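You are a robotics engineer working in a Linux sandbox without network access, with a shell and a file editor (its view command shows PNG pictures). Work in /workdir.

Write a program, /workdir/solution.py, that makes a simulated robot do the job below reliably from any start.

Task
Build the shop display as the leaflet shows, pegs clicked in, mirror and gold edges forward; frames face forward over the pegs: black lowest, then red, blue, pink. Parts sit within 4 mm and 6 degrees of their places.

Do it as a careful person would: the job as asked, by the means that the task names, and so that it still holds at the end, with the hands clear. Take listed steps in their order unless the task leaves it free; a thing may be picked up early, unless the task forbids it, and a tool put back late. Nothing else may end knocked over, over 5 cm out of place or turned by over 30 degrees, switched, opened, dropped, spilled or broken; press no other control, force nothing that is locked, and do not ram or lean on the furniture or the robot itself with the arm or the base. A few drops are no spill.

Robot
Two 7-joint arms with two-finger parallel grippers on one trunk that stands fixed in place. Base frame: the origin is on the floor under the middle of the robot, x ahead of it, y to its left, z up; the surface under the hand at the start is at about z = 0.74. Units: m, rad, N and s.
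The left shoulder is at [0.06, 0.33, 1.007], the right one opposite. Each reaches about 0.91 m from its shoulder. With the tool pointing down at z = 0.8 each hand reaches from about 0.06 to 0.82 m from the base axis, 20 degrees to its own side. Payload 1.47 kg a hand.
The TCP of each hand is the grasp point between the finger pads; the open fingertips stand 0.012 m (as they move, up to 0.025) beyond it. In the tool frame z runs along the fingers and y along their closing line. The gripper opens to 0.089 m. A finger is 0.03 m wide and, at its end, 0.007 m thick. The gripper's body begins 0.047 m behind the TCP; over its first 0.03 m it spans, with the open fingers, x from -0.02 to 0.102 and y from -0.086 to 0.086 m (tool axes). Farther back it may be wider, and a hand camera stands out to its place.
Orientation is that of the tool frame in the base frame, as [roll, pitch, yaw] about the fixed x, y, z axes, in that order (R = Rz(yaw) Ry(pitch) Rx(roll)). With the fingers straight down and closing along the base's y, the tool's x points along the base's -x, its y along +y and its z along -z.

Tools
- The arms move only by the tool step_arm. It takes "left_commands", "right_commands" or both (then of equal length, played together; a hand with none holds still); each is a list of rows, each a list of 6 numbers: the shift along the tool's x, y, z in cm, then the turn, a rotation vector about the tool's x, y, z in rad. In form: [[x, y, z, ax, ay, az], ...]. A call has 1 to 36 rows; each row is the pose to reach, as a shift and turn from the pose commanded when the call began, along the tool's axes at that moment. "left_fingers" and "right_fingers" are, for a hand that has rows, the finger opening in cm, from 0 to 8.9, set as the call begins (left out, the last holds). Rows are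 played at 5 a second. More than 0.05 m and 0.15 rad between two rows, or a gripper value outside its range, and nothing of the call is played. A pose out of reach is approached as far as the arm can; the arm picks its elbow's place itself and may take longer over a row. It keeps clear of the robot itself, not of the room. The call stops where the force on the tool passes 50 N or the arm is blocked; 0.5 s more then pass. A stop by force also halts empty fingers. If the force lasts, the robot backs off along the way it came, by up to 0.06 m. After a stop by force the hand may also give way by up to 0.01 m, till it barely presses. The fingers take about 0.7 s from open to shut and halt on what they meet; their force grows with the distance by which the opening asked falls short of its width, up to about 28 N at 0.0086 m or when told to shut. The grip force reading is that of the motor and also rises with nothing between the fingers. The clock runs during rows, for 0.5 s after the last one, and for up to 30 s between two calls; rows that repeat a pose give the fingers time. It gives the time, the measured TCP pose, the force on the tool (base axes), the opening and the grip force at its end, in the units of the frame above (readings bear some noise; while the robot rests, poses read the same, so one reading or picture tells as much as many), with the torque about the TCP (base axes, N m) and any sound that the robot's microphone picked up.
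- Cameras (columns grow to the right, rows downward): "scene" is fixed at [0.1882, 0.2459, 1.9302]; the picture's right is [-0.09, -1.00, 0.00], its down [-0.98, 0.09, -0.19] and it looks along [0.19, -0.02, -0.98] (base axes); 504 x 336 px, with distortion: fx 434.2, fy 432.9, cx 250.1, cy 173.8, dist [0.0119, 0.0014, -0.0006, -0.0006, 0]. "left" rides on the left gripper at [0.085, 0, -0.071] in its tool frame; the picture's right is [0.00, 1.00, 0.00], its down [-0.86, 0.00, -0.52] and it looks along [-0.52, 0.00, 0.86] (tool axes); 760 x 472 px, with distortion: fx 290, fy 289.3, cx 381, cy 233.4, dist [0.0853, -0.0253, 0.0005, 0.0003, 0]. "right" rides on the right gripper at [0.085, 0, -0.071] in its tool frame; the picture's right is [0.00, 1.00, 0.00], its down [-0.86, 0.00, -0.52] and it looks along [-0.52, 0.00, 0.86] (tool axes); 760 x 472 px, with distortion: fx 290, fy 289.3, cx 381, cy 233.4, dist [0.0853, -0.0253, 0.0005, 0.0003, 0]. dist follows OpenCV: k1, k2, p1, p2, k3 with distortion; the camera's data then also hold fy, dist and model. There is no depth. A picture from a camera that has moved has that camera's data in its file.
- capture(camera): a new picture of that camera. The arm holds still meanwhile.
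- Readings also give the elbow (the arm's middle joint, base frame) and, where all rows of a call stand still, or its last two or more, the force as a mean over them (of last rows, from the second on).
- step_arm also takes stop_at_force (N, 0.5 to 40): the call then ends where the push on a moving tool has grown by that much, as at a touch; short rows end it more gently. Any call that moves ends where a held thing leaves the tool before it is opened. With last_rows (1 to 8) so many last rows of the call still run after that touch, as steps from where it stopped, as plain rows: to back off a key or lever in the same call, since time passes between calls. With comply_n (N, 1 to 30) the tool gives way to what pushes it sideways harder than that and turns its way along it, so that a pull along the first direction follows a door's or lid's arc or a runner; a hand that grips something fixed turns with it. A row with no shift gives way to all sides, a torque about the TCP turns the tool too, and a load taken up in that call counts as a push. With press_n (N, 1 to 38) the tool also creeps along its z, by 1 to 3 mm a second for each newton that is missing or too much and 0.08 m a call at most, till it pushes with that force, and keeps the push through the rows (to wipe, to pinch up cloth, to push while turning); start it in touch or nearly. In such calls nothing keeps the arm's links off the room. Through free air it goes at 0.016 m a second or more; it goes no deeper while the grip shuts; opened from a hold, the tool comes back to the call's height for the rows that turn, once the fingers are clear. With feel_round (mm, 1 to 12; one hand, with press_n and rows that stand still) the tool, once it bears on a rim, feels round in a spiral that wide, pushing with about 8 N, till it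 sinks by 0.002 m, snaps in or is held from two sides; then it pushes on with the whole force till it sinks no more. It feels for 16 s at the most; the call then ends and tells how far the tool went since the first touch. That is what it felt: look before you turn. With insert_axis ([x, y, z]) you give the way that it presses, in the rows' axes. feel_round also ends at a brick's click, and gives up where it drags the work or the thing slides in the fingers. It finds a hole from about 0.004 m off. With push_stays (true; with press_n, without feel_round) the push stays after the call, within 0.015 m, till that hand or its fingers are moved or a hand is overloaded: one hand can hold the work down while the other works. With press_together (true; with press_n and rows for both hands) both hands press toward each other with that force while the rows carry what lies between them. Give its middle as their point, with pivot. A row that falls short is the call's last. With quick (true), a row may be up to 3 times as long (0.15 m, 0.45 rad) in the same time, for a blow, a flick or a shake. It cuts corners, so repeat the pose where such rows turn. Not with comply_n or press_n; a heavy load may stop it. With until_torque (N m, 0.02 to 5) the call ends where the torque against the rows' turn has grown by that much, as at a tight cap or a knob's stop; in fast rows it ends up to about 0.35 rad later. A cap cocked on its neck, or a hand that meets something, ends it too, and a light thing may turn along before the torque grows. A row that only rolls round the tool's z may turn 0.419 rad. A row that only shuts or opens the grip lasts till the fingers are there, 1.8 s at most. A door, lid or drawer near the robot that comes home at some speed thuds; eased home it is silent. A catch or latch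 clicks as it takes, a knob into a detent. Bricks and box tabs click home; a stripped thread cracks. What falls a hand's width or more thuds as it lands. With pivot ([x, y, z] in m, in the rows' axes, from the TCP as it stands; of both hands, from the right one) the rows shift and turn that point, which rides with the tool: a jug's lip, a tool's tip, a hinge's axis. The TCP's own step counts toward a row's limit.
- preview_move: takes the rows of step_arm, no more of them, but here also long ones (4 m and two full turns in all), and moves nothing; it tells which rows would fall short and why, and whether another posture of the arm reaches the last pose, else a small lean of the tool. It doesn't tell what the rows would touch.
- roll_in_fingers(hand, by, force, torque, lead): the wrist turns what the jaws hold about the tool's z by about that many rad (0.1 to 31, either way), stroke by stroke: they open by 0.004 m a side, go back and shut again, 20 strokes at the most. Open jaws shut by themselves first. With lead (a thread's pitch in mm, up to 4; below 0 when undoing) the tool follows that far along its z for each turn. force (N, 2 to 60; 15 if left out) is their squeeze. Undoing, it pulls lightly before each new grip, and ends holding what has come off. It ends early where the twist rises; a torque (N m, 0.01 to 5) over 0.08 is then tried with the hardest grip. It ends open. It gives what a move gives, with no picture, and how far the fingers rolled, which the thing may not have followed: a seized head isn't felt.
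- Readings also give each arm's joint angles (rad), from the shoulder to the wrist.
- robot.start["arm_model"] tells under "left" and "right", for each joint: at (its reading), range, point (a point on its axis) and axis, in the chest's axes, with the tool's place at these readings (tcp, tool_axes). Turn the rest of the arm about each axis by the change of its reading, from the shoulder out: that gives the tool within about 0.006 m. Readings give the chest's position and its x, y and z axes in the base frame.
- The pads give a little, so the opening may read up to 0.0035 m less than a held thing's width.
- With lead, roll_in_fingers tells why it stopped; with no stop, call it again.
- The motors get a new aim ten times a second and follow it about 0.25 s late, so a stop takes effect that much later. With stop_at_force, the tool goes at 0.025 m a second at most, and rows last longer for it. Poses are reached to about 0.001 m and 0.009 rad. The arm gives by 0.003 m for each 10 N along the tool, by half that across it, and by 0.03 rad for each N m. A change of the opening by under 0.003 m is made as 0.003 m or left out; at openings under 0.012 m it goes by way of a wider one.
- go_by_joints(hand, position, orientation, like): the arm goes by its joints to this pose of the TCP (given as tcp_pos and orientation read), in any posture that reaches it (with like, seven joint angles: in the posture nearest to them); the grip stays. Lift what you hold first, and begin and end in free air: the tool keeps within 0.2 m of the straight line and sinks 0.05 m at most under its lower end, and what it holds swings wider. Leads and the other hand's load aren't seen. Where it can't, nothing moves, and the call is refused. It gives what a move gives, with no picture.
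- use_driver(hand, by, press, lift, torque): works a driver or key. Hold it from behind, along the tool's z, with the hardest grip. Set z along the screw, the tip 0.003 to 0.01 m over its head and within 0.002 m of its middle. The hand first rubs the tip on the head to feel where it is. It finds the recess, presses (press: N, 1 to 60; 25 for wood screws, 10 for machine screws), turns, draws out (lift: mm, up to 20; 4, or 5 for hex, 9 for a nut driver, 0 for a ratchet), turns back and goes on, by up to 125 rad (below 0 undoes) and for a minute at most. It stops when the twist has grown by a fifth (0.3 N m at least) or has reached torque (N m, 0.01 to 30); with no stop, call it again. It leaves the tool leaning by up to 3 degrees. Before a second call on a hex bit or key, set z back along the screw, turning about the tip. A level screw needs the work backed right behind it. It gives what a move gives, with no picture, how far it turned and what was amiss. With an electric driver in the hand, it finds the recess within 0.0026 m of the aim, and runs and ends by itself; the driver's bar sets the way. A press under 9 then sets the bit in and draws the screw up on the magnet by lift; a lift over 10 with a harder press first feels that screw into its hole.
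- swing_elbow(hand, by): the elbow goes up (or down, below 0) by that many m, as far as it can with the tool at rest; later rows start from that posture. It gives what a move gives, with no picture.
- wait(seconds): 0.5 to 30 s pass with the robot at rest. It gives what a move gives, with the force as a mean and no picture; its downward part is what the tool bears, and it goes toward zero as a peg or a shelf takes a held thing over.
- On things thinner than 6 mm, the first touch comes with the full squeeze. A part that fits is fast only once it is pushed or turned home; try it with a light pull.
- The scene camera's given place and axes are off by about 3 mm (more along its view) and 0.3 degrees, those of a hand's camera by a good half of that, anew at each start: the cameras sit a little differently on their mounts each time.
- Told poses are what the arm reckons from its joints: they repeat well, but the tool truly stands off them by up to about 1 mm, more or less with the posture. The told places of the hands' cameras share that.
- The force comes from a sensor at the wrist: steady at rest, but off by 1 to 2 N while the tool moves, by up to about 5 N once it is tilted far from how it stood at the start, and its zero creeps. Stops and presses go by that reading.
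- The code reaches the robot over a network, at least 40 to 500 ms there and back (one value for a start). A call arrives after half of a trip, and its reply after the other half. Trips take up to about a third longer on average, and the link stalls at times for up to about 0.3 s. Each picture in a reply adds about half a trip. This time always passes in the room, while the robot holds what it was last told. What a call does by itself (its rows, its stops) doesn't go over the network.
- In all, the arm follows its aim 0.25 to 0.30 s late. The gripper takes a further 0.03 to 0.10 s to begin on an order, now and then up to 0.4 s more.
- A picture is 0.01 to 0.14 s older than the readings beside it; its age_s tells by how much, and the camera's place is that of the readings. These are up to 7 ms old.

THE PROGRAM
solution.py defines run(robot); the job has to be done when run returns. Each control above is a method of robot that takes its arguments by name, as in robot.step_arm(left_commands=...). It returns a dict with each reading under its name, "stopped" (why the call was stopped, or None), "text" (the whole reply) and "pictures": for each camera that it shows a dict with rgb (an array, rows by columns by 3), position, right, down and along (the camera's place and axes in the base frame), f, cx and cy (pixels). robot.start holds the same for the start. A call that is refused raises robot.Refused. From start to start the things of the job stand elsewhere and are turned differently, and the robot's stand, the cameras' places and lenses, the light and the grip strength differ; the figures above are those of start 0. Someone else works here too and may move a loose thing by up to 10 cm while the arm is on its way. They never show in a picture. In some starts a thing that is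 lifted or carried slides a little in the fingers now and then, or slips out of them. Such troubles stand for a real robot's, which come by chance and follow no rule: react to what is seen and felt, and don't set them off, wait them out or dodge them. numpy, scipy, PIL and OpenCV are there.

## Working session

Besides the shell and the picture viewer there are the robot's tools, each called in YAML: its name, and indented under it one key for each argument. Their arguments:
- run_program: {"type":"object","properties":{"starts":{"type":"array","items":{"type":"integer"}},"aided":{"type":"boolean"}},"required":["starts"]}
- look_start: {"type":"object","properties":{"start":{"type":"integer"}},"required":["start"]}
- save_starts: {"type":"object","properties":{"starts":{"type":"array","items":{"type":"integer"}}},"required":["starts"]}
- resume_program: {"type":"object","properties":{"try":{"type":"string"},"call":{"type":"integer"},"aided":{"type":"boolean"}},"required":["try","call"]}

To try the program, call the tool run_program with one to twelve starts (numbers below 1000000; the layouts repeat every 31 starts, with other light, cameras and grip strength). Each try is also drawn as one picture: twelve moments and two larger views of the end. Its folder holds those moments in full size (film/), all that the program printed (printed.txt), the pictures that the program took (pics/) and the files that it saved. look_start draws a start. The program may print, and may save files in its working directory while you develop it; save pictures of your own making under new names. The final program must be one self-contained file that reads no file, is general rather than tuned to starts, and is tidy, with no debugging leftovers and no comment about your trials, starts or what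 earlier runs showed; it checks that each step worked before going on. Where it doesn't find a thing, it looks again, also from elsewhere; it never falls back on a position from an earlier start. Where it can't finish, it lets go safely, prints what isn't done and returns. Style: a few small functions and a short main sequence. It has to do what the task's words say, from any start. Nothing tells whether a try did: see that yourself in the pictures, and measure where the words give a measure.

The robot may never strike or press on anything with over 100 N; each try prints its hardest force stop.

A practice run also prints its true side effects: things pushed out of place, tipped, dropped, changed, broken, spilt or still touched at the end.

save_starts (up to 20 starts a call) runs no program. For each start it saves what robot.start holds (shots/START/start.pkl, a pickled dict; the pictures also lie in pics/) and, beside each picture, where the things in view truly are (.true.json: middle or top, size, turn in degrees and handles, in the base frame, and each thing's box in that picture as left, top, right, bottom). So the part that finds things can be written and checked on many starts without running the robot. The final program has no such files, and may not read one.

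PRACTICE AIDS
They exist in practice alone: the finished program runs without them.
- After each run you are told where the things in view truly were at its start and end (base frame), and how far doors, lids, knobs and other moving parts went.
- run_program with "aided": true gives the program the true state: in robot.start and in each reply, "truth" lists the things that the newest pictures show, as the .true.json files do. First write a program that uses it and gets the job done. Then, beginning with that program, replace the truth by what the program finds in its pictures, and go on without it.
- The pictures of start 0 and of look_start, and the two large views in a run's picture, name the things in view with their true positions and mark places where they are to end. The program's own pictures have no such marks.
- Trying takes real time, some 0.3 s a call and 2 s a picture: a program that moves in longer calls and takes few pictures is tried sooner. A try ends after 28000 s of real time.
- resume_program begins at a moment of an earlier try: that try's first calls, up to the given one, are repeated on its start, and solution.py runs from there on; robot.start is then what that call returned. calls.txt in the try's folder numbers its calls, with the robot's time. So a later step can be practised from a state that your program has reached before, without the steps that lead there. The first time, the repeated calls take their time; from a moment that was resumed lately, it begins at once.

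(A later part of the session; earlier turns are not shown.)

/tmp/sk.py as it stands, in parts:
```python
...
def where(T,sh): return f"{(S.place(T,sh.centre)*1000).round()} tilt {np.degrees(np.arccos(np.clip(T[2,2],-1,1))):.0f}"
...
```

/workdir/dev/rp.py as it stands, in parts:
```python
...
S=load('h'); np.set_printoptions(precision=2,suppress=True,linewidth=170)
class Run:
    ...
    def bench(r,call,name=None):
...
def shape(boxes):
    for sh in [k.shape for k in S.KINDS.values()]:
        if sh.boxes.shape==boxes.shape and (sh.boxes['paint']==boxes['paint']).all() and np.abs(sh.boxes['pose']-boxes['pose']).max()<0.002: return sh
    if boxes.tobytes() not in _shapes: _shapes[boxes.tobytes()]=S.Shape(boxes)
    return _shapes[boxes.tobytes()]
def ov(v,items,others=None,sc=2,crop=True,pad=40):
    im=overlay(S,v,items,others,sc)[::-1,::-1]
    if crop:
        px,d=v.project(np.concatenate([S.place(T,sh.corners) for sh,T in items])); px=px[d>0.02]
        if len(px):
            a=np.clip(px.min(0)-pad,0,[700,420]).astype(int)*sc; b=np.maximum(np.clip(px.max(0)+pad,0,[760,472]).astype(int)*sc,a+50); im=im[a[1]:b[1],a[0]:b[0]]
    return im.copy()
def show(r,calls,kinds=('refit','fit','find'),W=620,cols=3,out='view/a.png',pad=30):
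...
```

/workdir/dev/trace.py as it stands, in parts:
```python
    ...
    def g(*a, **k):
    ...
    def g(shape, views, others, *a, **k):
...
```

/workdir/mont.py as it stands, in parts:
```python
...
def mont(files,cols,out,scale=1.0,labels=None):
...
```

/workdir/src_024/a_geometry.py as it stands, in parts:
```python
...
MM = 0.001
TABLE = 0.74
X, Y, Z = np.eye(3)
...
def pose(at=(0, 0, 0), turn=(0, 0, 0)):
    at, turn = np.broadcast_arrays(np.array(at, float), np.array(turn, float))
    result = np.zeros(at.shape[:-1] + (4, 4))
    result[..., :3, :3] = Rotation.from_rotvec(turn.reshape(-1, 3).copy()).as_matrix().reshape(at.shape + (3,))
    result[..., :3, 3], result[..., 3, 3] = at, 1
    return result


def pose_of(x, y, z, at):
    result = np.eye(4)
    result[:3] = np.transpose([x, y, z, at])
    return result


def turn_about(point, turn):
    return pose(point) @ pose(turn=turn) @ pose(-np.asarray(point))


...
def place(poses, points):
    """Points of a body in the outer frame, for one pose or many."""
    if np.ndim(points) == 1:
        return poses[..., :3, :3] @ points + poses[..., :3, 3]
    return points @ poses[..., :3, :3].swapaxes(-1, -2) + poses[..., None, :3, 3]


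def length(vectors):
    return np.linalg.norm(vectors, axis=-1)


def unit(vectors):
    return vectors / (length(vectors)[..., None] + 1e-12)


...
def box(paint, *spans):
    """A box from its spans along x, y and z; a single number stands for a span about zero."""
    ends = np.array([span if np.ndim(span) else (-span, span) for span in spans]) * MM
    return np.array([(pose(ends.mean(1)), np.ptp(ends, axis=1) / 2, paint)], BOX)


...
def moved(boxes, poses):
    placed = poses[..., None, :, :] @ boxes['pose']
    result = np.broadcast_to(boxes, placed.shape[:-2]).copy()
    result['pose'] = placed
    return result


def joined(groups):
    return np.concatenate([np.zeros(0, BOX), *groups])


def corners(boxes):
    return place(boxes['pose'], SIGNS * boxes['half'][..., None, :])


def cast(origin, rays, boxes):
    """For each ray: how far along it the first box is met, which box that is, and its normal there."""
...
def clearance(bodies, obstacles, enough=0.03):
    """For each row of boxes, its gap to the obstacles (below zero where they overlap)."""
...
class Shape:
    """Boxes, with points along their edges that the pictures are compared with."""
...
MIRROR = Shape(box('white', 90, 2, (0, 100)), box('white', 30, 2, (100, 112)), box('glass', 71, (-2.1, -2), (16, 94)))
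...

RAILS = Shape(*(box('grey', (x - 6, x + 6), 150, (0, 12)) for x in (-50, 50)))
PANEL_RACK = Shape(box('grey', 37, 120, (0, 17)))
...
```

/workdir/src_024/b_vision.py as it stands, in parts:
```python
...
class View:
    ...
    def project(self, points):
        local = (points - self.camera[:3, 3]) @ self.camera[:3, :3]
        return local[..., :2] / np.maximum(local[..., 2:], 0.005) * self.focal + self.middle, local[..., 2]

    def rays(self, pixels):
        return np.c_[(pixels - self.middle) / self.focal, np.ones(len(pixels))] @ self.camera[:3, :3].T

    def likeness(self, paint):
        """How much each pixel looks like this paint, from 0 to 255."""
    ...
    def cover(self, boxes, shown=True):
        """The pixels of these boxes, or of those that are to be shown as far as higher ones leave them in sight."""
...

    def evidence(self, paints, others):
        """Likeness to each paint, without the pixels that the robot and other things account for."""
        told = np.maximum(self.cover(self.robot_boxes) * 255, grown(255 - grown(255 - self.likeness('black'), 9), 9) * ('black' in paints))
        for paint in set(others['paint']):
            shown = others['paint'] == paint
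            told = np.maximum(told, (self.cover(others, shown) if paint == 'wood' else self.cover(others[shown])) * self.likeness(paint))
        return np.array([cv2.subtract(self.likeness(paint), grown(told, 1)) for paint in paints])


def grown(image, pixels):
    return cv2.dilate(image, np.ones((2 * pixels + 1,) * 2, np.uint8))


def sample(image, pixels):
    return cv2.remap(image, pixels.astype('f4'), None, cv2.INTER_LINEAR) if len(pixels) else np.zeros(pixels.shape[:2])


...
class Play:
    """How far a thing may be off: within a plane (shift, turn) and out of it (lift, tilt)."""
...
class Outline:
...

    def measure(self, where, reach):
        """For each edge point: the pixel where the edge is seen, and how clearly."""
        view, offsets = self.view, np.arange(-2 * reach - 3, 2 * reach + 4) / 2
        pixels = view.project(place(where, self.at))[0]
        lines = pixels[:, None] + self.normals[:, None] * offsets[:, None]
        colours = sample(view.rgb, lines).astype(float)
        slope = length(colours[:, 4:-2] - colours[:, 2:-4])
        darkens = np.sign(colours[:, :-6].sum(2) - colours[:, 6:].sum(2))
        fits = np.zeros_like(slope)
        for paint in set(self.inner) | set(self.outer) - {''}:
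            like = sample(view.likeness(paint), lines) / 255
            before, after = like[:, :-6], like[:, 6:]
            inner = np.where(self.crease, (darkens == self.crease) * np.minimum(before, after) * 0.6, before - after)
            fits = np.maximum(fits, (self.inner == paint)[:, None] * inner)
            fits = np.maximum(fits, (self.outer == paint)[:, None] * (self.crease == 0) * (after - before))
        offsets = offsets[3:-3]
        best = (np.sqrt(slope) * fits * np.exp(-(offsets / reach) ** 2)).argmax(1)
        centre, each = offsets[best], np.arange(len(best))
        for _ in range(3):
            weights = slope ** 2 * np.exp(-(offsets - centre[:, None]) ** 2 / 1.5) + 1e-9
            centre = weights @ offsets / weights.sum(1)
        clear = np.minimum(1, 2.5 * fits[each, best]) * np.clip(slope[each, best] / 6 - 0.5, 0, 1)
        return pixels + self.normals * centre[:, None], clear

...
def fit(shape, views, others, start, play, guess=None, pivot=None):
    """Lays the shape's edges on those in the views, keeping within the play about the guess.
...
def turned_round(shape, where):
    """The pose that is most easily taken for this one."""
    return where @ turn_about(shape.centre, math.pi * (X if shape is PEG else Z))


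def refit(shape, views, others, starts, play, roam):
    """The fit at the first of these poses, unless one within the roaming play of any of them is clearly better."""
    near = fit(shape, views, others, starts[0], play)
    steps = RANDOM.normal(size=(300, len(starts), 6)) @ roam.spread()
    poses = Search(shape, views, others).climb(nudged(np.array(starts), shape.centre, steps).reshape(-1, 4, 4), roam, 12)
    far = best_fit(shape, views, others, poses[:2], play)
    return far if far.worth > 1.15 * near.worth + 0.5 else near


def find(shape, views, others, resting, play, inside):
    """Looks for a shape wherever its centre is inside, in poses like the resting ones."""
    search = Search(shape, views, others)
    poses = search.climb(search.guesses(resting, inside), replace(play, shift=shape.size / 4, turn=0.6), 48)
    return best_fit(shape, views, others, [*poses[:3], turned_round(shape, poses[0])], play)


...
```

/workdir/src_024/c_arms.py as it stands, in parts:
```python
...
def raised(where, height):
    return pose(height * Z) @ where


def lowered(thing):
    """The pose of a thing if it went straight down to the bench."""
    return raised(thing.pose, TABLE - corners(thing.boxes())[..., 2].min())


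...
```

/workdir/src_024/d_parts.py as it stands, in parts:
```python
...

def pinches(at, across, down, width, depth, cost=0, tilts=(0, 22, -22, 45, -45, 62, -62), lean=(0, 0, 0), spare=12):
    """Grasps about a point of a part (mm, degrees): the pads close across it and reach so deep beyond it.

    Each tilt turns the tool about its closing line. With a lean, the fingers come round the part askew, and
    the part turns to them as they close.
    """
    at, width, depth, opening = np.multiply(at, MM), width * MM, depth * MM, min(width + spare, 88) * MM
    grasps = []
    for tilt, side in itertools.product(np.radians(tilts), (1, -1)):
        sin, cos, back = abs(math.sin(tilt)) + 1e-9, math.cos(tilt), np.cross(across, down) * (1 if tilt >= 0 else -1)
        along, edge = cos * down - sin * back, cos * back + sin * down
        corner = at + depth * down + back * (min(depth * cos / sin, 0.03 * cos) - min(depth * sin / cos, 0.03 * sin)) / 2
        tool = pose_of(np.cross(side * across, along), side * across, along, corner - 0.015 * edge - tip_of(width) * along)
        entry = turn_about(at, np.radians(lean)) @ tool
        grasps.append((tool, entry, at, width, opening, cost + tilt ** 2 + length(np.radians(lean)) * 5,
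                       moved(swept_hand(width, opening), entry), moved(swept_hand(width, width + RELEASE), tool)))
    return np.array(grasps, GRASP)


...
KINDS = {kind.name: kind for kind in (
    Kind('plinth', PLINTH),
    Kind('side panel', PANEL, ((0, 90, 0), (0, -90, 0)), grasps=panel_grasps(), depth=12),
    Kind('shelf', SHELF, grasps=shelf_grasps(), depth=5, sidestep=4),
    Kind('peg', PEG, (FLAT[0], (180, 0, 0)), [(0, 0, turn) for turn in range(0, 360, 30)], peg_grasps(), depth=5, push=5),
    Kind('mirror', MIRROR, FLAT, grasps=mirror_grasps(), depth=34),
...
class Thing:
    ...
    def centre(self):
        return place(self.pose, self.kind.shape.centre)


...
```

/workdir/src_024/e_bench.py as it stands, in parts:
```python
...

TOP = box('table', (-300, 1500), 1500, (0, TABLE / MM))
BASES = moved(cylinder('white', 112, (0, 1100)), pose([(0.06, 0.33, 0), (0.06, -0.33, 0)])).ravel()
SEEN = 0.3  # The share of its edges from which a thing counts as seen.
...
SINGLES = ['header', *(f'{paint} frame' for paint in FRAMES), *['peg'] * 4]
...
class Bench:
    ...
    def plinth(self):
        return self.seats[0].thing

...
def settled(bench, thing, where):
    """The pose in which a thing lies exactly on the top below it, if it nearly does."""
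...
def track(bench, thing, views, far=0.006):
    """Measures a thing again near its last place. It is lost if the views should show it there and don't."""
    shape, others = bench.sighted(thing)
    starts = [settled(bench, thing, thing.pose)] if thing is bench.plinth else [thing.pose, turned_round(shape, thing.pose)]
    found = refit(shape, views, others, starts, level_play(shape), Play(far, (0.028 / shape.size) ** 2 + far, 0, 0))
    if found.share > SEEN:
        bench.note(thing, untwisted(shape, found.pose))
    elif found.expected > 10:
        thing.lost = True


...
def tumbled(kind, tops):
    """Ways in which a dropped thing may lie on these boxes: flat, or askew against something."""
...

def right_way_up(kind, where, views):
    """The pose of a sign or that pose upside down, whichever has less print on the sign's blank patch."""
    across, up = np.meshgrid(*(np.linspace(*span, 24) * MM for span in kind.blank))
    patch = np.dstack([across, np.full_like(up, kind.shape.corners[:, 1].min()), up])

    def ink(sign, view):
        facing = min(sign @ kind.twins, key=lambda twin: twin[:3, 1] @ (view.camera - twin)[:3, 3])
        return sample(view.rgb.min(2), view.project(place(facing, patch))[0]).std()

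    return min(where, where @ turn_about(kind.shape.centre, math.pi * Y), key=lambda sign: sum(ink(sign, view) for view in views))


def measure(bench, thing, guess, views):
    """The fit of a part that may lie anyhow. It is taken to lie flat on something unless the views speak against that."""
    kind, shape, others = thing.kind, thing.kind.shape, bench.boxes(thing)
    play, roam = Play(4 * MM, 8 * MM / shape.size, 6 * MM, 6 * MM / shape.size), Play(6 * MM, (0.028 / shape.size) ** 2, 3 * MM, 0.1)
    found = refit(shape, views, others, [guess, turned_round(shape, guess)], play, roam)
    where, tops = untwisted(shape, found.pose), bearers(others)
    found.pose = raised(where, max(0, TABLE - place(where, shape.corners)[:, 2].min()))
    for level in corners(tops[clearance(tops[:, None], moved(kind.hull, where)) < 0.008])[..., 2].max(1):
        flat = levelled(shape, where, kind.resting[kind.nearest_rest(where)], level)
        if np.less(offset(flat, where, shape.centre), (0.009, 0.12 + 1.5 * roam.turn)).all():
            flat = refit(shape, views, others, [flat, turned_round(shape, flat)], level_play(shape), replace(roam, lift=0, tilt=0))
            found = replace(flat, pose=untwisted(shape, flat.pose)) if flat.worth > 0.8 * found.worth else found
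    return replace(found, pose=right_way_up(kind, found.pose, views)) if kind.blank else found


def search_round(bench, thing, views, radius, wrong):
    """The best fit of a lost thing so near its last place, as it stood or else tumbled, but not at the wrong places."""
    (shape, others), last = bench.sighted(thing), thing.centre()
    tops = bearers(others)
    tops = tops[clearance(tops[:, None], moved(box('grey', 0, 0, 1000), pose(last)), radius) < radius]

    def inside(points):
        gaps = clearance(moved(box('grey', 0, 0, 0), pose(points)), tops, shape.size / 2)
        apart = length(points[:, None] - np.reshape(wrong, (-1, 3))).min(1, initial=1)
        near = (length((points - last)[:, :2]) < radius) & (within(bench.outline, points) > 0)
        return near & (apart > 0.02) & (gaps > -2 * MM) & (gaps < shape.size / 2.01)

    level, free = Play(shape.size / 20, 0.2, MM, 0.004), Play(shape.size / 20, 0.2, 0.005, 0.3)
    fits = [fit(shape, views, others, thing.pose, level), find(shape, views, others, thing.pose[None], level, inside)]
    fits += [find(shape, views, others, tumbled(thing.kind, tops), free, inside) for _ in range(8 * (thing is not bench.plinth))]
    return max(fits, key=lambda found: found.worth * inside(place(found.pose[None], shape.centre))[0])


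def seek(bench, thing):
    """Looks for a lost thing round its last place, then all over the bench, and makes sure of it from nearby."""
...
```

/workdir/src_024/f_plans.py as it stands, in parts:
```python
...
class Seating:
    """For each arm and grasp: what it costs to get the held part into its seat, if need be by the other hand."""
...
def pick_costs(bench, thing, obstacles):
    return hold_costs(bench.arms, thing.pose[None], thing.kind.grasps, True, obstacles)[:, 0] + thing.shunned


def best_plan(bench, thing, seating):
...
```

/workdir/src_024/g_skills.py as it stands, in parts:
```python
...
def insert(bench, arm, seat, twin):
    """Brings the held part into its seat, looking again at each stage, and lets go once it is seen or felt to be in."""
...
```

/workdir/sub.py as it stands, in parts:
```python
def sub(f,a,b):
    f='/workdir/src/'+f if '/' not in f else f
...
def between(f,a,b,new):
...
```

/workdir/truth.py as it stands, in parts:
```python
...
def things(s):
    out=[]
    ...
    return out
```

View /workdir/view/a.png

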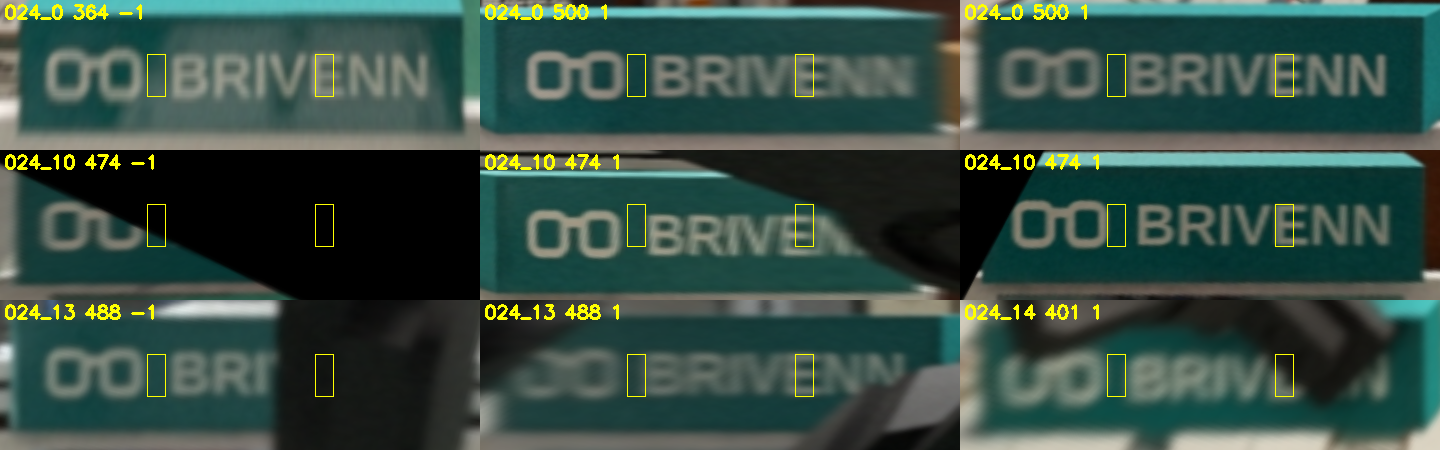

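```bash
cd /workdir && export OMP_NUM_THREADS=1 && cat /tmp/sk.py; cat > /tmp/e1.py <<'EOF'
import sys; sys.path.insert(0,'/workdir')
from sub import *
f='src/e_bench.py'
between(f,'def right_way_up','def measure','''def face_pairs(shape, where, pairs, views, others):
    """For each view of a flat part's face: how much that is its front, and its colours at those pairs of points that show."""
    for view in views:
        eye = view.camera[:3, 3]
        front = unit(place(where, shape.centre) - eye) @ where[:3, 1]
        points = place(where if front > 0 else turned_round(shape, where), pairs)
        pixels, free = view.project(points)[0], cast(eye, points.reshape(-1, 3) - eye, joined([others, view.robot_boxes]))[0] > 0.98
        shown = (free.reshape(-1, 2) & (sample(view.valid, pixels) > 0)).all(1)
        if abs(front) > 0.3 and shown.mean() > 0.6:
            yield front, sample(view.rgb, pixels)[shown].astype(float)


def right_way_up(kind, where, views, others):
    """The pose of a sign or that pose upside down, whichever has less print on the sign's blank patch."""
    across, up = (grid.ravel() for grid in np.meshgrid(*(np.linspace(*span, 16) * MM for span in kind.blank)))
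    patch, over = np.c_[across, np.full_like(up, kind.shape.corners[:, 1].min()), up], turn_about(kind.shape.centre, math.pi * Y)
    faces = face_pairs(kind.shape, where, np.stack([patch, place(over, patch)], 1), views, others)
    return where @ over if sum(abs(front) * colours.min(2).std(0) @ (1, -1) for front, colours in faces) > 0 else where


def glass_side(where, views, others):
    """The pose of the mirror or that pose turned round, going by whether the rim of the glass shows on the face in view."""
    rim = MIRROR.edges[MIRROR.edges['paint'] == 'glass']
    pairs, against = rim['at'][:, None] + rim['out'][:, None] * np.outer((-3 * MM, 3 * MM), (1, 0, 1)), 0
    for front, colours in face_pairs(MIRROR, where, pairs, views, others):
        contrast = length(colours[:, 0] - colours[:, 1]) / length(colours[:, 1] + 10)
        against += front * (0.055 - min(0.12, np.percentile(contrast, 30)))
    return turned_round(MIRROR, where) if against > 0.01 else where


''')
sub(f,"    return replace(found, pose=right_way_up(kind, found.pose, views)) if kind.blank else found\n",
"""    if kind.blank:
        found.pose = right_way_up(kind, found.pose, views, others)
    if shape is MIRROR:
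        found.pose = glass_side(found.pose, views, others)
    return found
""")
sub(f,"""    starts = [settled(bench, thing, thing.pose)] if thing is bench.plinth else [thing.pose, turned_round(shape, thing.pose)]
""","""    starts = [settled(bench, thing, thing.pose) if thing is bench.plinth else thing.pose]
    starts += [turned_round(shape, thing.pose)] * (thing.kind.name in SINGLES)
""")
sub(f,"elif found.expected > 10:","elif found.expected > 8 + 100 * shape.size:")
sub(f,"""    fits = [fit(shape, views, others, thing.pose, level), find(shape, views, others, thing.pose[None], level, inside)]
    fits += [find(shape, views, others, tumbled(thing.kind, tops), free, inside) for _ in range(8 * (thing is not bench.plinth))]
""","""    fits = [fit(shape, views, others, thing.pose, level), find(shape, views, others, thing.pose[None], level, inside)]
    if thing is not bench.plinth:
        landed = raised(lowered(thing), 1 - cast(np.r_[last[:2], TABLE + 1], -Z[None], tops)[0][0])
        fits += [refit(shape, views, others, [landed], free, Play(spread, 0.3, 6 * MM, 0.3)) for spread in (0.01, 0.025)]
        fits += [find(shape, views, others, tumbled(thing.kind, tops), free, inside) for _ in range(8)]
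""")
f='src/b_vision.py'
sub(f,"1.15 * near.worth + 0.5","1.15 * near.worth + 20 * shape.size")
sub(f,"""        told = np.maximum(self.cover(self.robot_boxes) * 255, grown(255 - grown(255 - self.likeness('black'), 9), 9) * ('black' in paints))
""","""        told = np.maximum(self.cover(self.robot_boxes) * 255, self.shadows(others) if 'black' in paints else 0)
""")
sub(f,"    def evidence(self","""    def shadows(self, others):
        \"\"\"The pixels that are dark without being a thin black thing: wide dark patches and the sides of other things.\"\"\"
        lids = moved(others, pose(others['half'][:, None, :1].min() * 0 * Z))
        return 0

    def evidence(self""")
EOF
python /tmp/e1.py; sed -n '/def shadows/,/def evidence/p' src/b_vision.py
```

```text
import sys; sys.path.insert(0,'/workdir/dev')
from rp import *
def where(T,sh): return f"{(S.place(T,sh.centre)*1000).round()} tilt {np.degrees(np.arccos(np.clip(T[2,2],-1,1))):.0f}"
def truth(e,name):
    key='frame' if 'frame' in name else name
    return [t for t in e['truth'] if key in t.get('name','') and 'centre' in t]
for name in sys.argv[1:]:
    r=Run(name)
    for i,e in enumerate(r.ev):
        if e['kind']=='state' and e['name']=='seek':
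            seq=[]
            for f in r.ev[i+1:]:
                if f['kind']=='state': break
                seq.append(f)
            if not seq or seq[0]['kind']!='find' or not isinstance(seq[0]['names'],str) or seq[0]['names'] in('','plinth'): continue
            B=r.bench(e['call'],'seek'); nm=seq[0]['names']
            c=[t for t in B.things if t.kind.name==nm and t.lost]
            if not c: continue
            t=c[0]; print(name,'#',e['call'],nm,'last',where(t.pose,t.kind.shape),'fallen',t.fallen)
            g=None
            for f in seq[:5]:
                views=[r.view(v) for v in f['views']]; t0=time.time()
                if f['kind']=='find':
                    g=S.search_round(B,t,views,0.16 if len(views)==2 else 2,[]); o=g
                elif f['kind']=='refit' and len(views)==2 and g is not None: o=S.measure(B,t,g.pose,views)
                else: continue
                tr=truth(f,nm); cc=S.place(o.pose,t.kind.shape.centre); tr=min(tr,key=lambda x:np.linalg.norm(cc-x['centre'])) if tr else None
                print('  ',f['call'],f['kind'],len(views),'old',where(f['result']['pose'],t.kind.shape),f"{f['result']['matched']/(f['result']['expected']+4):.2f}",'| new',where(o.pose,t.kind.shape),f'{o.share:.2f}/{o.expected} {time.time()-t0:.1f}s','| true',tr and ((np.array(tr['centre'])*1000).round(),tr['tilt']))
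    def shadows(self, others):
        """The pixels that are dark without being a thin black thing: wide dark patches and the sides of other things."""
        lids = moved(others, pose(others['half'][:, None, :1].min() * 0 * Z))
        return 0

    def evidence(self, paints, others):
```

```bash
cd /workdir && export OMP_NUM_THREADS=1 && cat > /tmp/e1.py <<'EOF'
import sys; sys.path.insert(0,'/workdir')
from sub import *
f='src/b_vision.py'
between(f,'    def shadows(self','    def evidence(self','''    def shadows(self, others):
        """The pixels that may be dark without showing a thin black thing: wide dark patches and the walls of other things."""
        rows, columns = np.mgrid[2:self.valid.shape[0]:4, 2:self.valid.shape[1]:4]
        boxes = others[(others['paint'] != 'white') & (others['half'].max(1) > 0.04)]
        far, _, normals = cast(self.camera[:3, 3], self.rays(np.c_[columns.ravel(), rows.ravel()]), joined([TOP, boxes]))
        walls = cv2.resize(np.uint8(255 * (np.isfinite(far) & (normals[:, 2] < 0.5))).reshape(rows.shape), self.valid.shape[::-1])
        return np.maximum(grown(walls, 2), grown(255 - grown(255 - self.likeness('black'), 9), 9))

''')
sub('src/e_bench.py',"TOP = box('table', (-300, 1500), 1500, (0, TABLE / MM))\n","")
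sub('src/a_geometry.py',"RAILS = Shape(","TOP = box('table', (-300, 1500), 1500, (0, TABLE / MM))\nRAILS = Shape(")
EOF
python /tmp/e1.py; cat > /tmp/s14.py <<'EOF'
import sys; sys.path.insert(0,'/workdir/dev')
from rp import *
r=Run('024_14'); B=r.bench(464,'seek'); t=[t for t in B.things if t.kind.name=='black frame'][0]
done=set()
for e in r.ev:
    if e['kind']=='find' and e['call']>464 and e['call'] not in done and e['views'][0][0] not in done:
        done.add(e['call']); done.add(e['views'][0][0]); views=[r.view(v) for v in e['views']]
        for k in range(2):
            t0=time.time(); g=S.search_round(B,t,views,0.16 if len(views)==2 else 2,[])
            print(e['call'],len(views),S.place(g.pose,t.kind.shape.centre)*1000,f'yaw {np.degrees(np.arctan2(g.pose[1,0],g.pose[0,0])):.0f} tilt {np.degrees(np.arccos(g.pose[2,2])):.0f} {g.share:.2f}/{g.expected} {time.time()-t0:.1f}s')
EOF
python /tmp/s14.py
```

```text
469 2 [553.66 240.32 810.63] yaw -87 tilt 1 0.56/745 2.4s
469 2 [553.66 240.32 810.63] yaw -87 tilt 1 0.56/745 2.8s
497 8 [553.41 240.29 807.21] yaw -87 tilt 1 0.49/2072 6.6s
497 8 [553.41 240.29 807.21] yaw -87 tilt 1 0.49/2072 6.4s
509 2 [553.06 240.23 810.87] yaw -87 tilt 1 0.61/746 2.0s
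509 2 [553.06 240.23 810.87] yaw -87 tilt 1 0.61/746 1.9s
536 8 [553.52 239.55 807.85] yaw -87 tilt 1 0.49/1818 6.8s
536 8 [553.52 239.55 807.85] yaw -87 tilt 1 0.49/1818 6.7s
549 2 [553.41 240.44 810.59] yaw -87 tilt 1 0.55/739 2.5s
549 2 [553.41 240.44 810.59] yaw -87 tilt 1 0.55/739 2.4s
577 8 [553.4  240.2  808.66] yaw -87 tilt 1 0.49/1649 6.5s
577 8 [553.4  240.2  808.66] yaw -87 tilt 1 0.49/1649 6.2s
589 2 [553.42 240.44 810.99] yaw -87 tilt 0 0.63/733 2.0s
589 2 [553.42 240.44 810.99] yaw -87 tilt 0 0.63/733 2.0s
```

```bash
cd /workdir && export OMP_NUM_THREADS=1 && cat dev/topview.py | head -30; cat > /tmp/g11.py <<'EOF'
import sys; sys.path.insert(0,'/workdir/dev')
from rp import *
from topview import top
r=Run('024_11'); B=r.bench(18,'prepare')
p=[t for t in B.things if t.kind.name=='peg' and abs(t.centre()[0]-.535)<.01][0]
print(p.pose, B.plinth.pose)
for t in B.things:
    if S.length(t.centre()-p.centre())<0.2: print(t.kind.name,(t.centre()*1000).round(), f'{np.degrees(np.arctan2(t.pose[1,0],t.pose[0,0])):.0f}', S.clearance(p.boxes()[None],t.boxes(),0.1)*1000)
ims=[]
for e in r.ev[:60]:
    if e['kind']=='find' and e['names']=='peg' and S.length(e['result']['pose'][:3,3]-p.pose[:3,3])<0.02:
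        for vv in e['views']:
            v=r.view(vv); px,d=v.project(p.centre())
            if 30<px[0]<730 and 30<px[1]<440: ims.append(ov(v,[(S.PEG,p.pose)],None,4,True,45))
        break
mont(ims[:4],4,'view/a.png')
EOF
python /tmp/g11.py
```

```text
import numpy as np, cv2
COL=dict(wood=(90,160,210),navy=(110,50,30),white=(235,235,235),gold=(0,200,255),grey=(150,150,150),teal=(170,170,0),red=(30,30,220),black=(0,0,0),blue=(255,80,0),pink=(200,160,255),purple=(160,40,130),card=(60,130,190),shade=(40,40,40),glass=(90,90,90),table=(0,0,0))
def top(S,B,label='',extra=None,k=520):
    im=np.full((int(0.85*k),int(1.25*k),3),60,np.uint8)
    px=lambda p:np.rint(np.c_[(0.8-p[:,1])*k,(1.02-p[:,0])*k]).astype(np.int32)
    cv2.fillConvexPoly(im,px(B.outline),(120,160,90))
    for y,in ((0.33,),(-0.33,)): cv2.circle(im,tuple(map(int,px(np.array([[0.06,y]]))[0])),int(0.72*k),(100,130,80),1)
    bx=B.boxes() if extra is None else S.joined([B.boxes(),extra])
    C=S.corners(bx)
    for i in np.argsort(C[...,2].max(1)): cv2.fillConvexPoly(im,cv2.convexHull(px(C[i])),COL[str(bx['paint'][i])])
    cv2.putText(im,str(label),(4,20),0,0.7,(0,255,255),2)
    return im
[[-0.59 -0.    0.81  0.53]
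 [ 0.81 -0.    0.59  0.02]
 [ 0.    1.    0.    0.75]
 [ 0.    0.    0.    1.  ]] [[-0.    1.   -0.    0.56]
 [-1.   -0.   -0.    0.15]
 [-0.    0.    1.    0.74]
 [ 0.    0.    0.    1.  ]]
plinth [562. 150. 750.] -90 [15.36]
mirror rack [544. -40. 748.] -0 [9.04]
mirror [594.  -3. 800.] -0 [20.04]
name plate [594. -75. 763.] -0 [92.04]
peg [535.  27. 746.] 126 [-7.96]
peg [ 484. -125.  746.] 173 [100.]Traceback (most recent call last):
  File "/tmp/g11.py", line 16, in <module>
    mont(ims[:4],4,'view/a.png')
    ~~~~^^^^^^^^^^^^^^^^^^^^^^^^
  File "/workdir/mont.py", line 5, in mont
    h=max(i.shape[0] for i in ims);w=max(i.shape[1] for i in ims)
ValueError: max() iterable argument is empty
```

View /workdir/view/a.png

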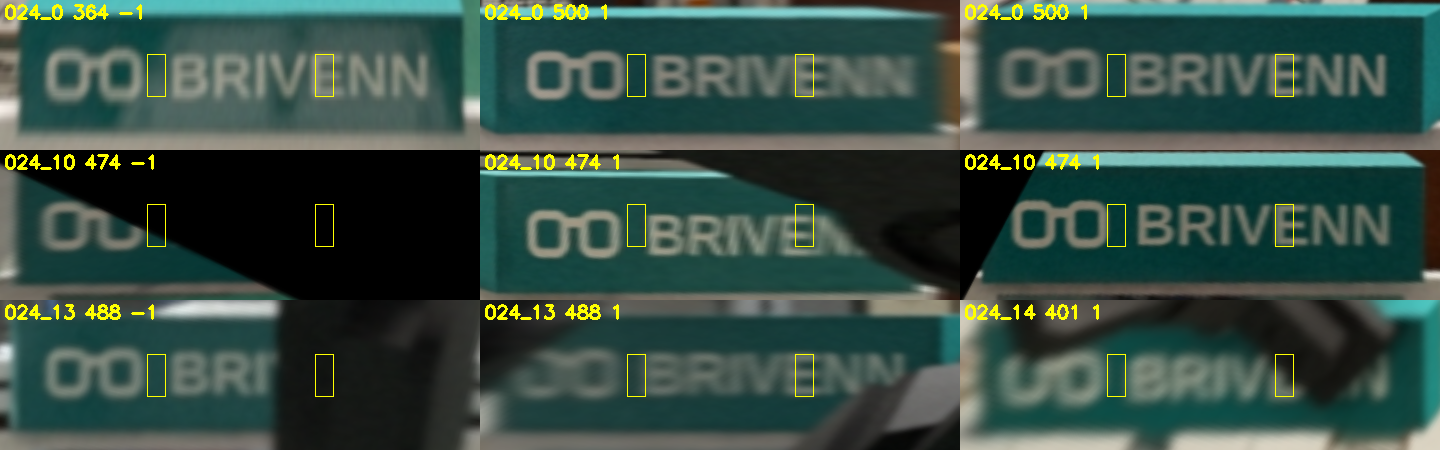

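```bash
cd /workdir && export OMP_NUM_THREADS=1 && cat > /tmp/e1.py <<'EOF'
import sys; sys.path.insert(0,'/workdir')
from sub import *
f='src/d_parts.py'
between(f,'    in_a_gap = [','    return upright','''    askew = [(X, 13, lean, 16 + abs(lean) / 8) for lean in range(-60, 61, 15)] + [(Z, 21, lean, 14) for lean in (0, 11, -11, 22, -22)]
    in_a_gap = [pinches(11 * Z + aside * np.cross(across, Y), across, -Y, width, 5.2, 2, (0, 14, -14, 26, -26), (0, lean, 0), spare)
                for across, width, lean, spare in askew for aside in (0, 4, -4, 8, -8)]
''')
EOF
python /tmp/e1.py; cat > /tmp/g11.py <<'EOF'
import sys; sys.path.insert(0,'/workdir/dev')
from rp import *
print(len(S.KINDS['peg'].grasps))
r=Run('024_11'); B=r.bench(18,'prepare')
p=[t for t in B.things if t.kind.name=='peg' and abs(t.centre()[0]-.535)<.01][0]
p0=p.pose; c=p.centre()
for x in (0.535,0.6):
  for y in (0.022,0.027,0.032,0.04):
    row=[]
    for yaw in range(0,180,15):
        p.pose=S.pose((x-c[0],y-c[1],0))@S.turn_about(c,np.radians(yaw)*S.Z)@p0
        t0=time.time(); k=S.pick_costs(B,p,B.boxes(p)); row.append(k.min())
    print(x,y,np.round(row,1),f'{time.time()-t0:.2f}')
p.pose=p0
seat=B.seats[7]; t0=time.time(); st=S.Seating(B,seat,B.plinth.pose,B.boxes(p)); print(time.time()-t0); pl=S.best_plan(B,p,st); print(time.time()-t0,pl.cost,pl.spot is not None,pl.first.grasp['at'])
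EOF
python /tmp/g11.py
```

```text
742
0.535 0.022 [inf inf inf inf inf inf inf inf inf inf inf inf] 0.02
0.535 0.027 [inf 6.7 4.7 5.9 4.5 4.5 6.2 inf 4.8 4.2 4.4 4.5] 0.05
0.535 0.032 [9.5 8.1 6.7 4.5 3.9 4.8 6.7 8.2 4.9 4.2 4.4 5. ] 0.05
0.535 0.04 [inf 7.2 5.4 4.5 3.8 4.9 6.2 inf 4.6 4.1 4.5 4.7] 0.04
0.6 0.022 [inf inf inf inf inf inf inf inf inf inf inf inf] 0.02
0.6 0.027 [inf 6.8 4.5 5.7 4.3 4.4 6.2 inf 4.9 4.3 4.5 4.5] 0.05
0.6 0.032 [9.3 7.9 5.8 4.3 3.7 4.9 6.5 8.  4.8 4.1 4.4 4.8] 0.05
0.6 0.04 [inf inf 5.2 4.2 3.7 4.7 6.3 8.5 4.5 4.  4.4 4.6] 0.04
0.9500002861022949Traceback (most recent call last):
  File "/tmp/g11.py", line 15, in <module>
    seat=B.seats[7]; t0=time.time(); st=S.Seating(B,seat,B.plinth.pose,B.boxes(p)); print(time.time()-t0); pl=S.best_plan(B,p,st); print(time.time()-t0,pl.cost,pl.spot is not None,pl.first.grasp['at'])
                                                                                                                                                                                    ^^^^^^^^^^^^^^
AttributeError: 'NoneType' object has no attribute 'grasp'
```

```bash
cd /workdir && export OMP_NUM_THREADS=1 && cat > /tmp/e1.py <<'EOF'
import sys; sys.path.insert(0,'/workdir')
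from sub import *
f='src/d_parts.py'
between(f,'    askew = [','    return upright','''    askew = [(X, 13, lean, 16 + abs(lean) / 8) for lean in range(-60, 61, 12)] + [(Z, 21, lean, 14) for lean in (0, 11, -11, 22, -22)]
    in_a_gap = [pinches((0, 0, 11), across, -Y, width, 5.2, 2 + abs(aside) / 10, (0, 14, -14, 26, -26), (0, lean, 0), spare, aside)
                for across, width, lean, spare in askew for aside in (0, 4, -4, 8, -8)]
''')
sub(f,"lean=(0, 0, 0), spare=12):","lean=(0, 0, 0), spare=12, aside=0):")
sub(f,"    the part turns to them as they close.\n","    the part turns to them as they close. They open so much wider than the part, and stand so far aside along it.\n")
sub(f,"        tool = pose_of(np.cross(side","        corner += aside * MM * np.cross(across, down)\n        tool = pose_of(np.cross(side")
EOF
python /tmp/e1.py; python /tmp/g11.py
```

```text
910
0.535 0.022 [inf inf 6.7 inf inf 7.4 7.8 inf 7.2 inf inf 7.2] 0.05
0.535 0.027 [9.6 7.3 4.7 5.3 5.3 4.5 6.7 8.7 5.9 5.1 5.2 5.5] 0.06
0.535 0.032 [8.2 6.2 4.7 4.2 3.9 4.8 5.8 7.5 4.9 4.2 4.8 5. ] 0.06
0.535 0.04 [9.  7.  5.5 5.  4.6 5.9 6.6 8.3 5.7 4.8 4.9 5.3] 0.06
0.6 0.022 [inf 8.3 6.5 6.3 inf 7.2 7.6 inf 6.9 inf inf 7. ] 0.06
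0.6 0.027 [9.4 7.1 4.5 5.1 4.9 4.4 6.5 8.5 5.8 5.1 5.3 5.6] 0.05
0.6 0.032 [8.  6.1 4.6 4.1 3.7 4.9 5.7 7.4 4.8 4.1 4.4 4.8] 0.06
0.6 0.04 [8.8 6.9 5.4 4.9 4.5 5.8 6.5 8.2 5.6 4.8 4.9 5.3] 0.06
1.3117854595184326
2.0165610313415527 16.525332942172476 False [0.   0.   0.01]
```

```bash
cd /workdir && for s in 0 4; do grep -n "TROUBLE" runs/024_start$s/log.txt | cut -c1-120; done; for s in 0 4; do c=$(grep "found no way" runs/024_start$s/log.txt | head -1 | awk '{print substr($2,2)}'); python dev/lg.py 024_$s $((c-3)) $((c+4)) | cut -c1-230 | grep -vE "fit share|track plinth"; echo; done
```

```text
994:   535 #262     TROUBLE the left hand found no way
996:   535 #262     TROUBLE the left hand found no way
999:   535 #262     TROUBLE the left hand found no way
1171:   666 #318   TROUBLE the mirror is not where it was
1542:   860 #405     TROUBLE no place to look from
1620:   888 #418   TROUBLE the black frame does not sit right
309:   181 #68   TROUBLE the shelf slipped out of the fingers
379:   230 #86     TROUBLE the shelf slipped out of the fingers
773:   404 #161   TROUBLE the peg is not where it was
889:   496 #201   TROUBLE the peg is not where it was
1856:  1136 #471   TROUBLE the blue frame does not sit right
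1991:  1210 #504    TROUBLE the left hand found no way
1997:  1220 #506    TROUBLE the left hand found no way
2002:  1230 #507    TROUBLE the left hand found no way
2010:  1230 #507    TROUBLE the left hand found no way
2016:  1243 #509    TROUBLE the left hand found no way
2121:  1306 #533   TROUBLE the pink frame does not sit right
259    step r n=2 fingers=0 -> (620 -95.6 765.7) F(-0.4 0 -0.3) w12.7
260  step r n=6  -> (619.7 -95.8 806.0) F(-0.2 0 -0.5) w12.7
260  hand_over plan 10.2 right grasp at(0 0 -6) z(0.00 -1.00 0.00) x(0.00 00 -1.00) w13 > left grasp at(0 0 15) z(0.00 0.00 -1.00) x(1.00 0.00 0.00) w13
260   park left
260   move right (617 -262 869) yaw -90.9 tilt 123.1 step r n=14  -> (616.0 -262.1 870.2) F(1.4 -0.6 -0.5) w12.7 
261   take_over right left grasp at(0 0 15) z(0.00 0.00 -1.00) x(1.00 0.00 0.00) w13
261    track_held right
262    move left (617 -204 922) yaw 179.0 tilt 146.6 0.025
262     TROUBLE the left hand found no way
262    move left (617 -204 1080) yaw 179.0 tilt 146.6 0.025
262     TROUBLE the left hand found no way
262    park left
262    move left (617 -204 922) yaw 179.0 tilt 146.6 0.025
262     TROUBLE the left hand found no way
262 empty_hands
262  put_down right (621 -90 746) yaw 170.5 tilt 90.5
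262   park left
262   move right (620 -96 801) yaw -99.5 tilt 179.4 step r n=14  -> (619.9 -96.2 800.6) F(-0.3 -0.1 -0.5) w12.7 
263   track_held right
265   step r n=6 saf=3 -> (619.7 -97.6 774.8) F(-0.5 0 -0.5) w12.7
266   step r n=5 saf=3 -> (619.6 -96.6 765.5) F(-0.5 -0.1 -0.4) w12.7
266   let_go right

501    step r n=2 fingers=2.4 -> (494.0 -203.7 781.6) F(-0.9 0.3 -0.7) w22.9
502    step r n=5  -> (493.2 -203.2 832.1) F(-0.7 0.2 -0.7) w22.9
503   track pink frame@(494 -265 763) 0.62 of 224 moved (0 0.6 0.0) (0 0 0.6) =  (503 -263 740) yaw 95.2 tilt 0 | e-t (-1.5 -0.4 -0.1) yaw 95.0 tilt 0
503 bring seat pink frame (0 64 131)
503  best_plan pink frame@(494 -264 763) = plan 3.7 left grasp at(64 4 24) z(-0.97 0.00 -0.26) x(-0.26 0.00 0.97) w14
503  take_hold pink frame@(494 -264 763) left grasp at(64 4 24) z(-0.97 0.00 -0.26) x(-0.26 0.00 0.97) w14
503   park right
503    move right (300 -620 1120) yaw -3.6 tilt 180.0 step r n=18  -> (304.5 -621.4 1119.5) F(-0.8 0.2 -0.7) w22.9 
504   move left (493 -192 824) yaw -84.8 tilt 105.0 0.0245
504    TROUBLE the left hand found no way
504   move left (493 -192 1080) yaw -84.8 tilt 105.0 0.0245 step l n=25  -> (491.2 -193.1 1078.8) F(1.8 -0.9 -0.7) w23.1  step l n=2 fingers=2.4 -> (491.5 -192.9 1079.2) F(1.8 -0.9 -0.7) w23.1
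506   straighten left
506   move left (493 -192 824) yaw -84.8 tilt 105.0 0.0245
506    TROUBLE the left hand found no way
506   park left
506    move left (300 620 1120) yaw -36.4 tilt 180.0 step l n=27  -> (299.8 619.4 1120.4) F(0.2 0.3 -0.7) w23.1 
507   move left (493 -192 824) yaw -84.8 tilt 105.0 0.0245
507    TROUBLE the left hand found no way
507 empty_hands
507 bring seat pink frame (0 64 131)
507  best_plan pink frame@(494 -264 763) = plan 6.2 left grasp at(64 4 24) z(-0.97 0.00 -0.26) x(-0.26 0.00 0.97) w14
507  take_hold pink frame@(494 -264 763) left grasp at(64 4 24) z(-0.97 0.00 -0.26) x(-0.26 0.00 0.97) w14
507   park right
507   move left (493 -192 824) yaw -84.8 tilt 105.0 0.0245
507    TROUBLE the left hand found no way
507   move left (493 -192 1080) yaw -84.8 tilt 105.0 0.0245 step l n=24  -> (491.5 -193.1 1079.3) F(1.6 -0.7 -0.8) w23.1 
```

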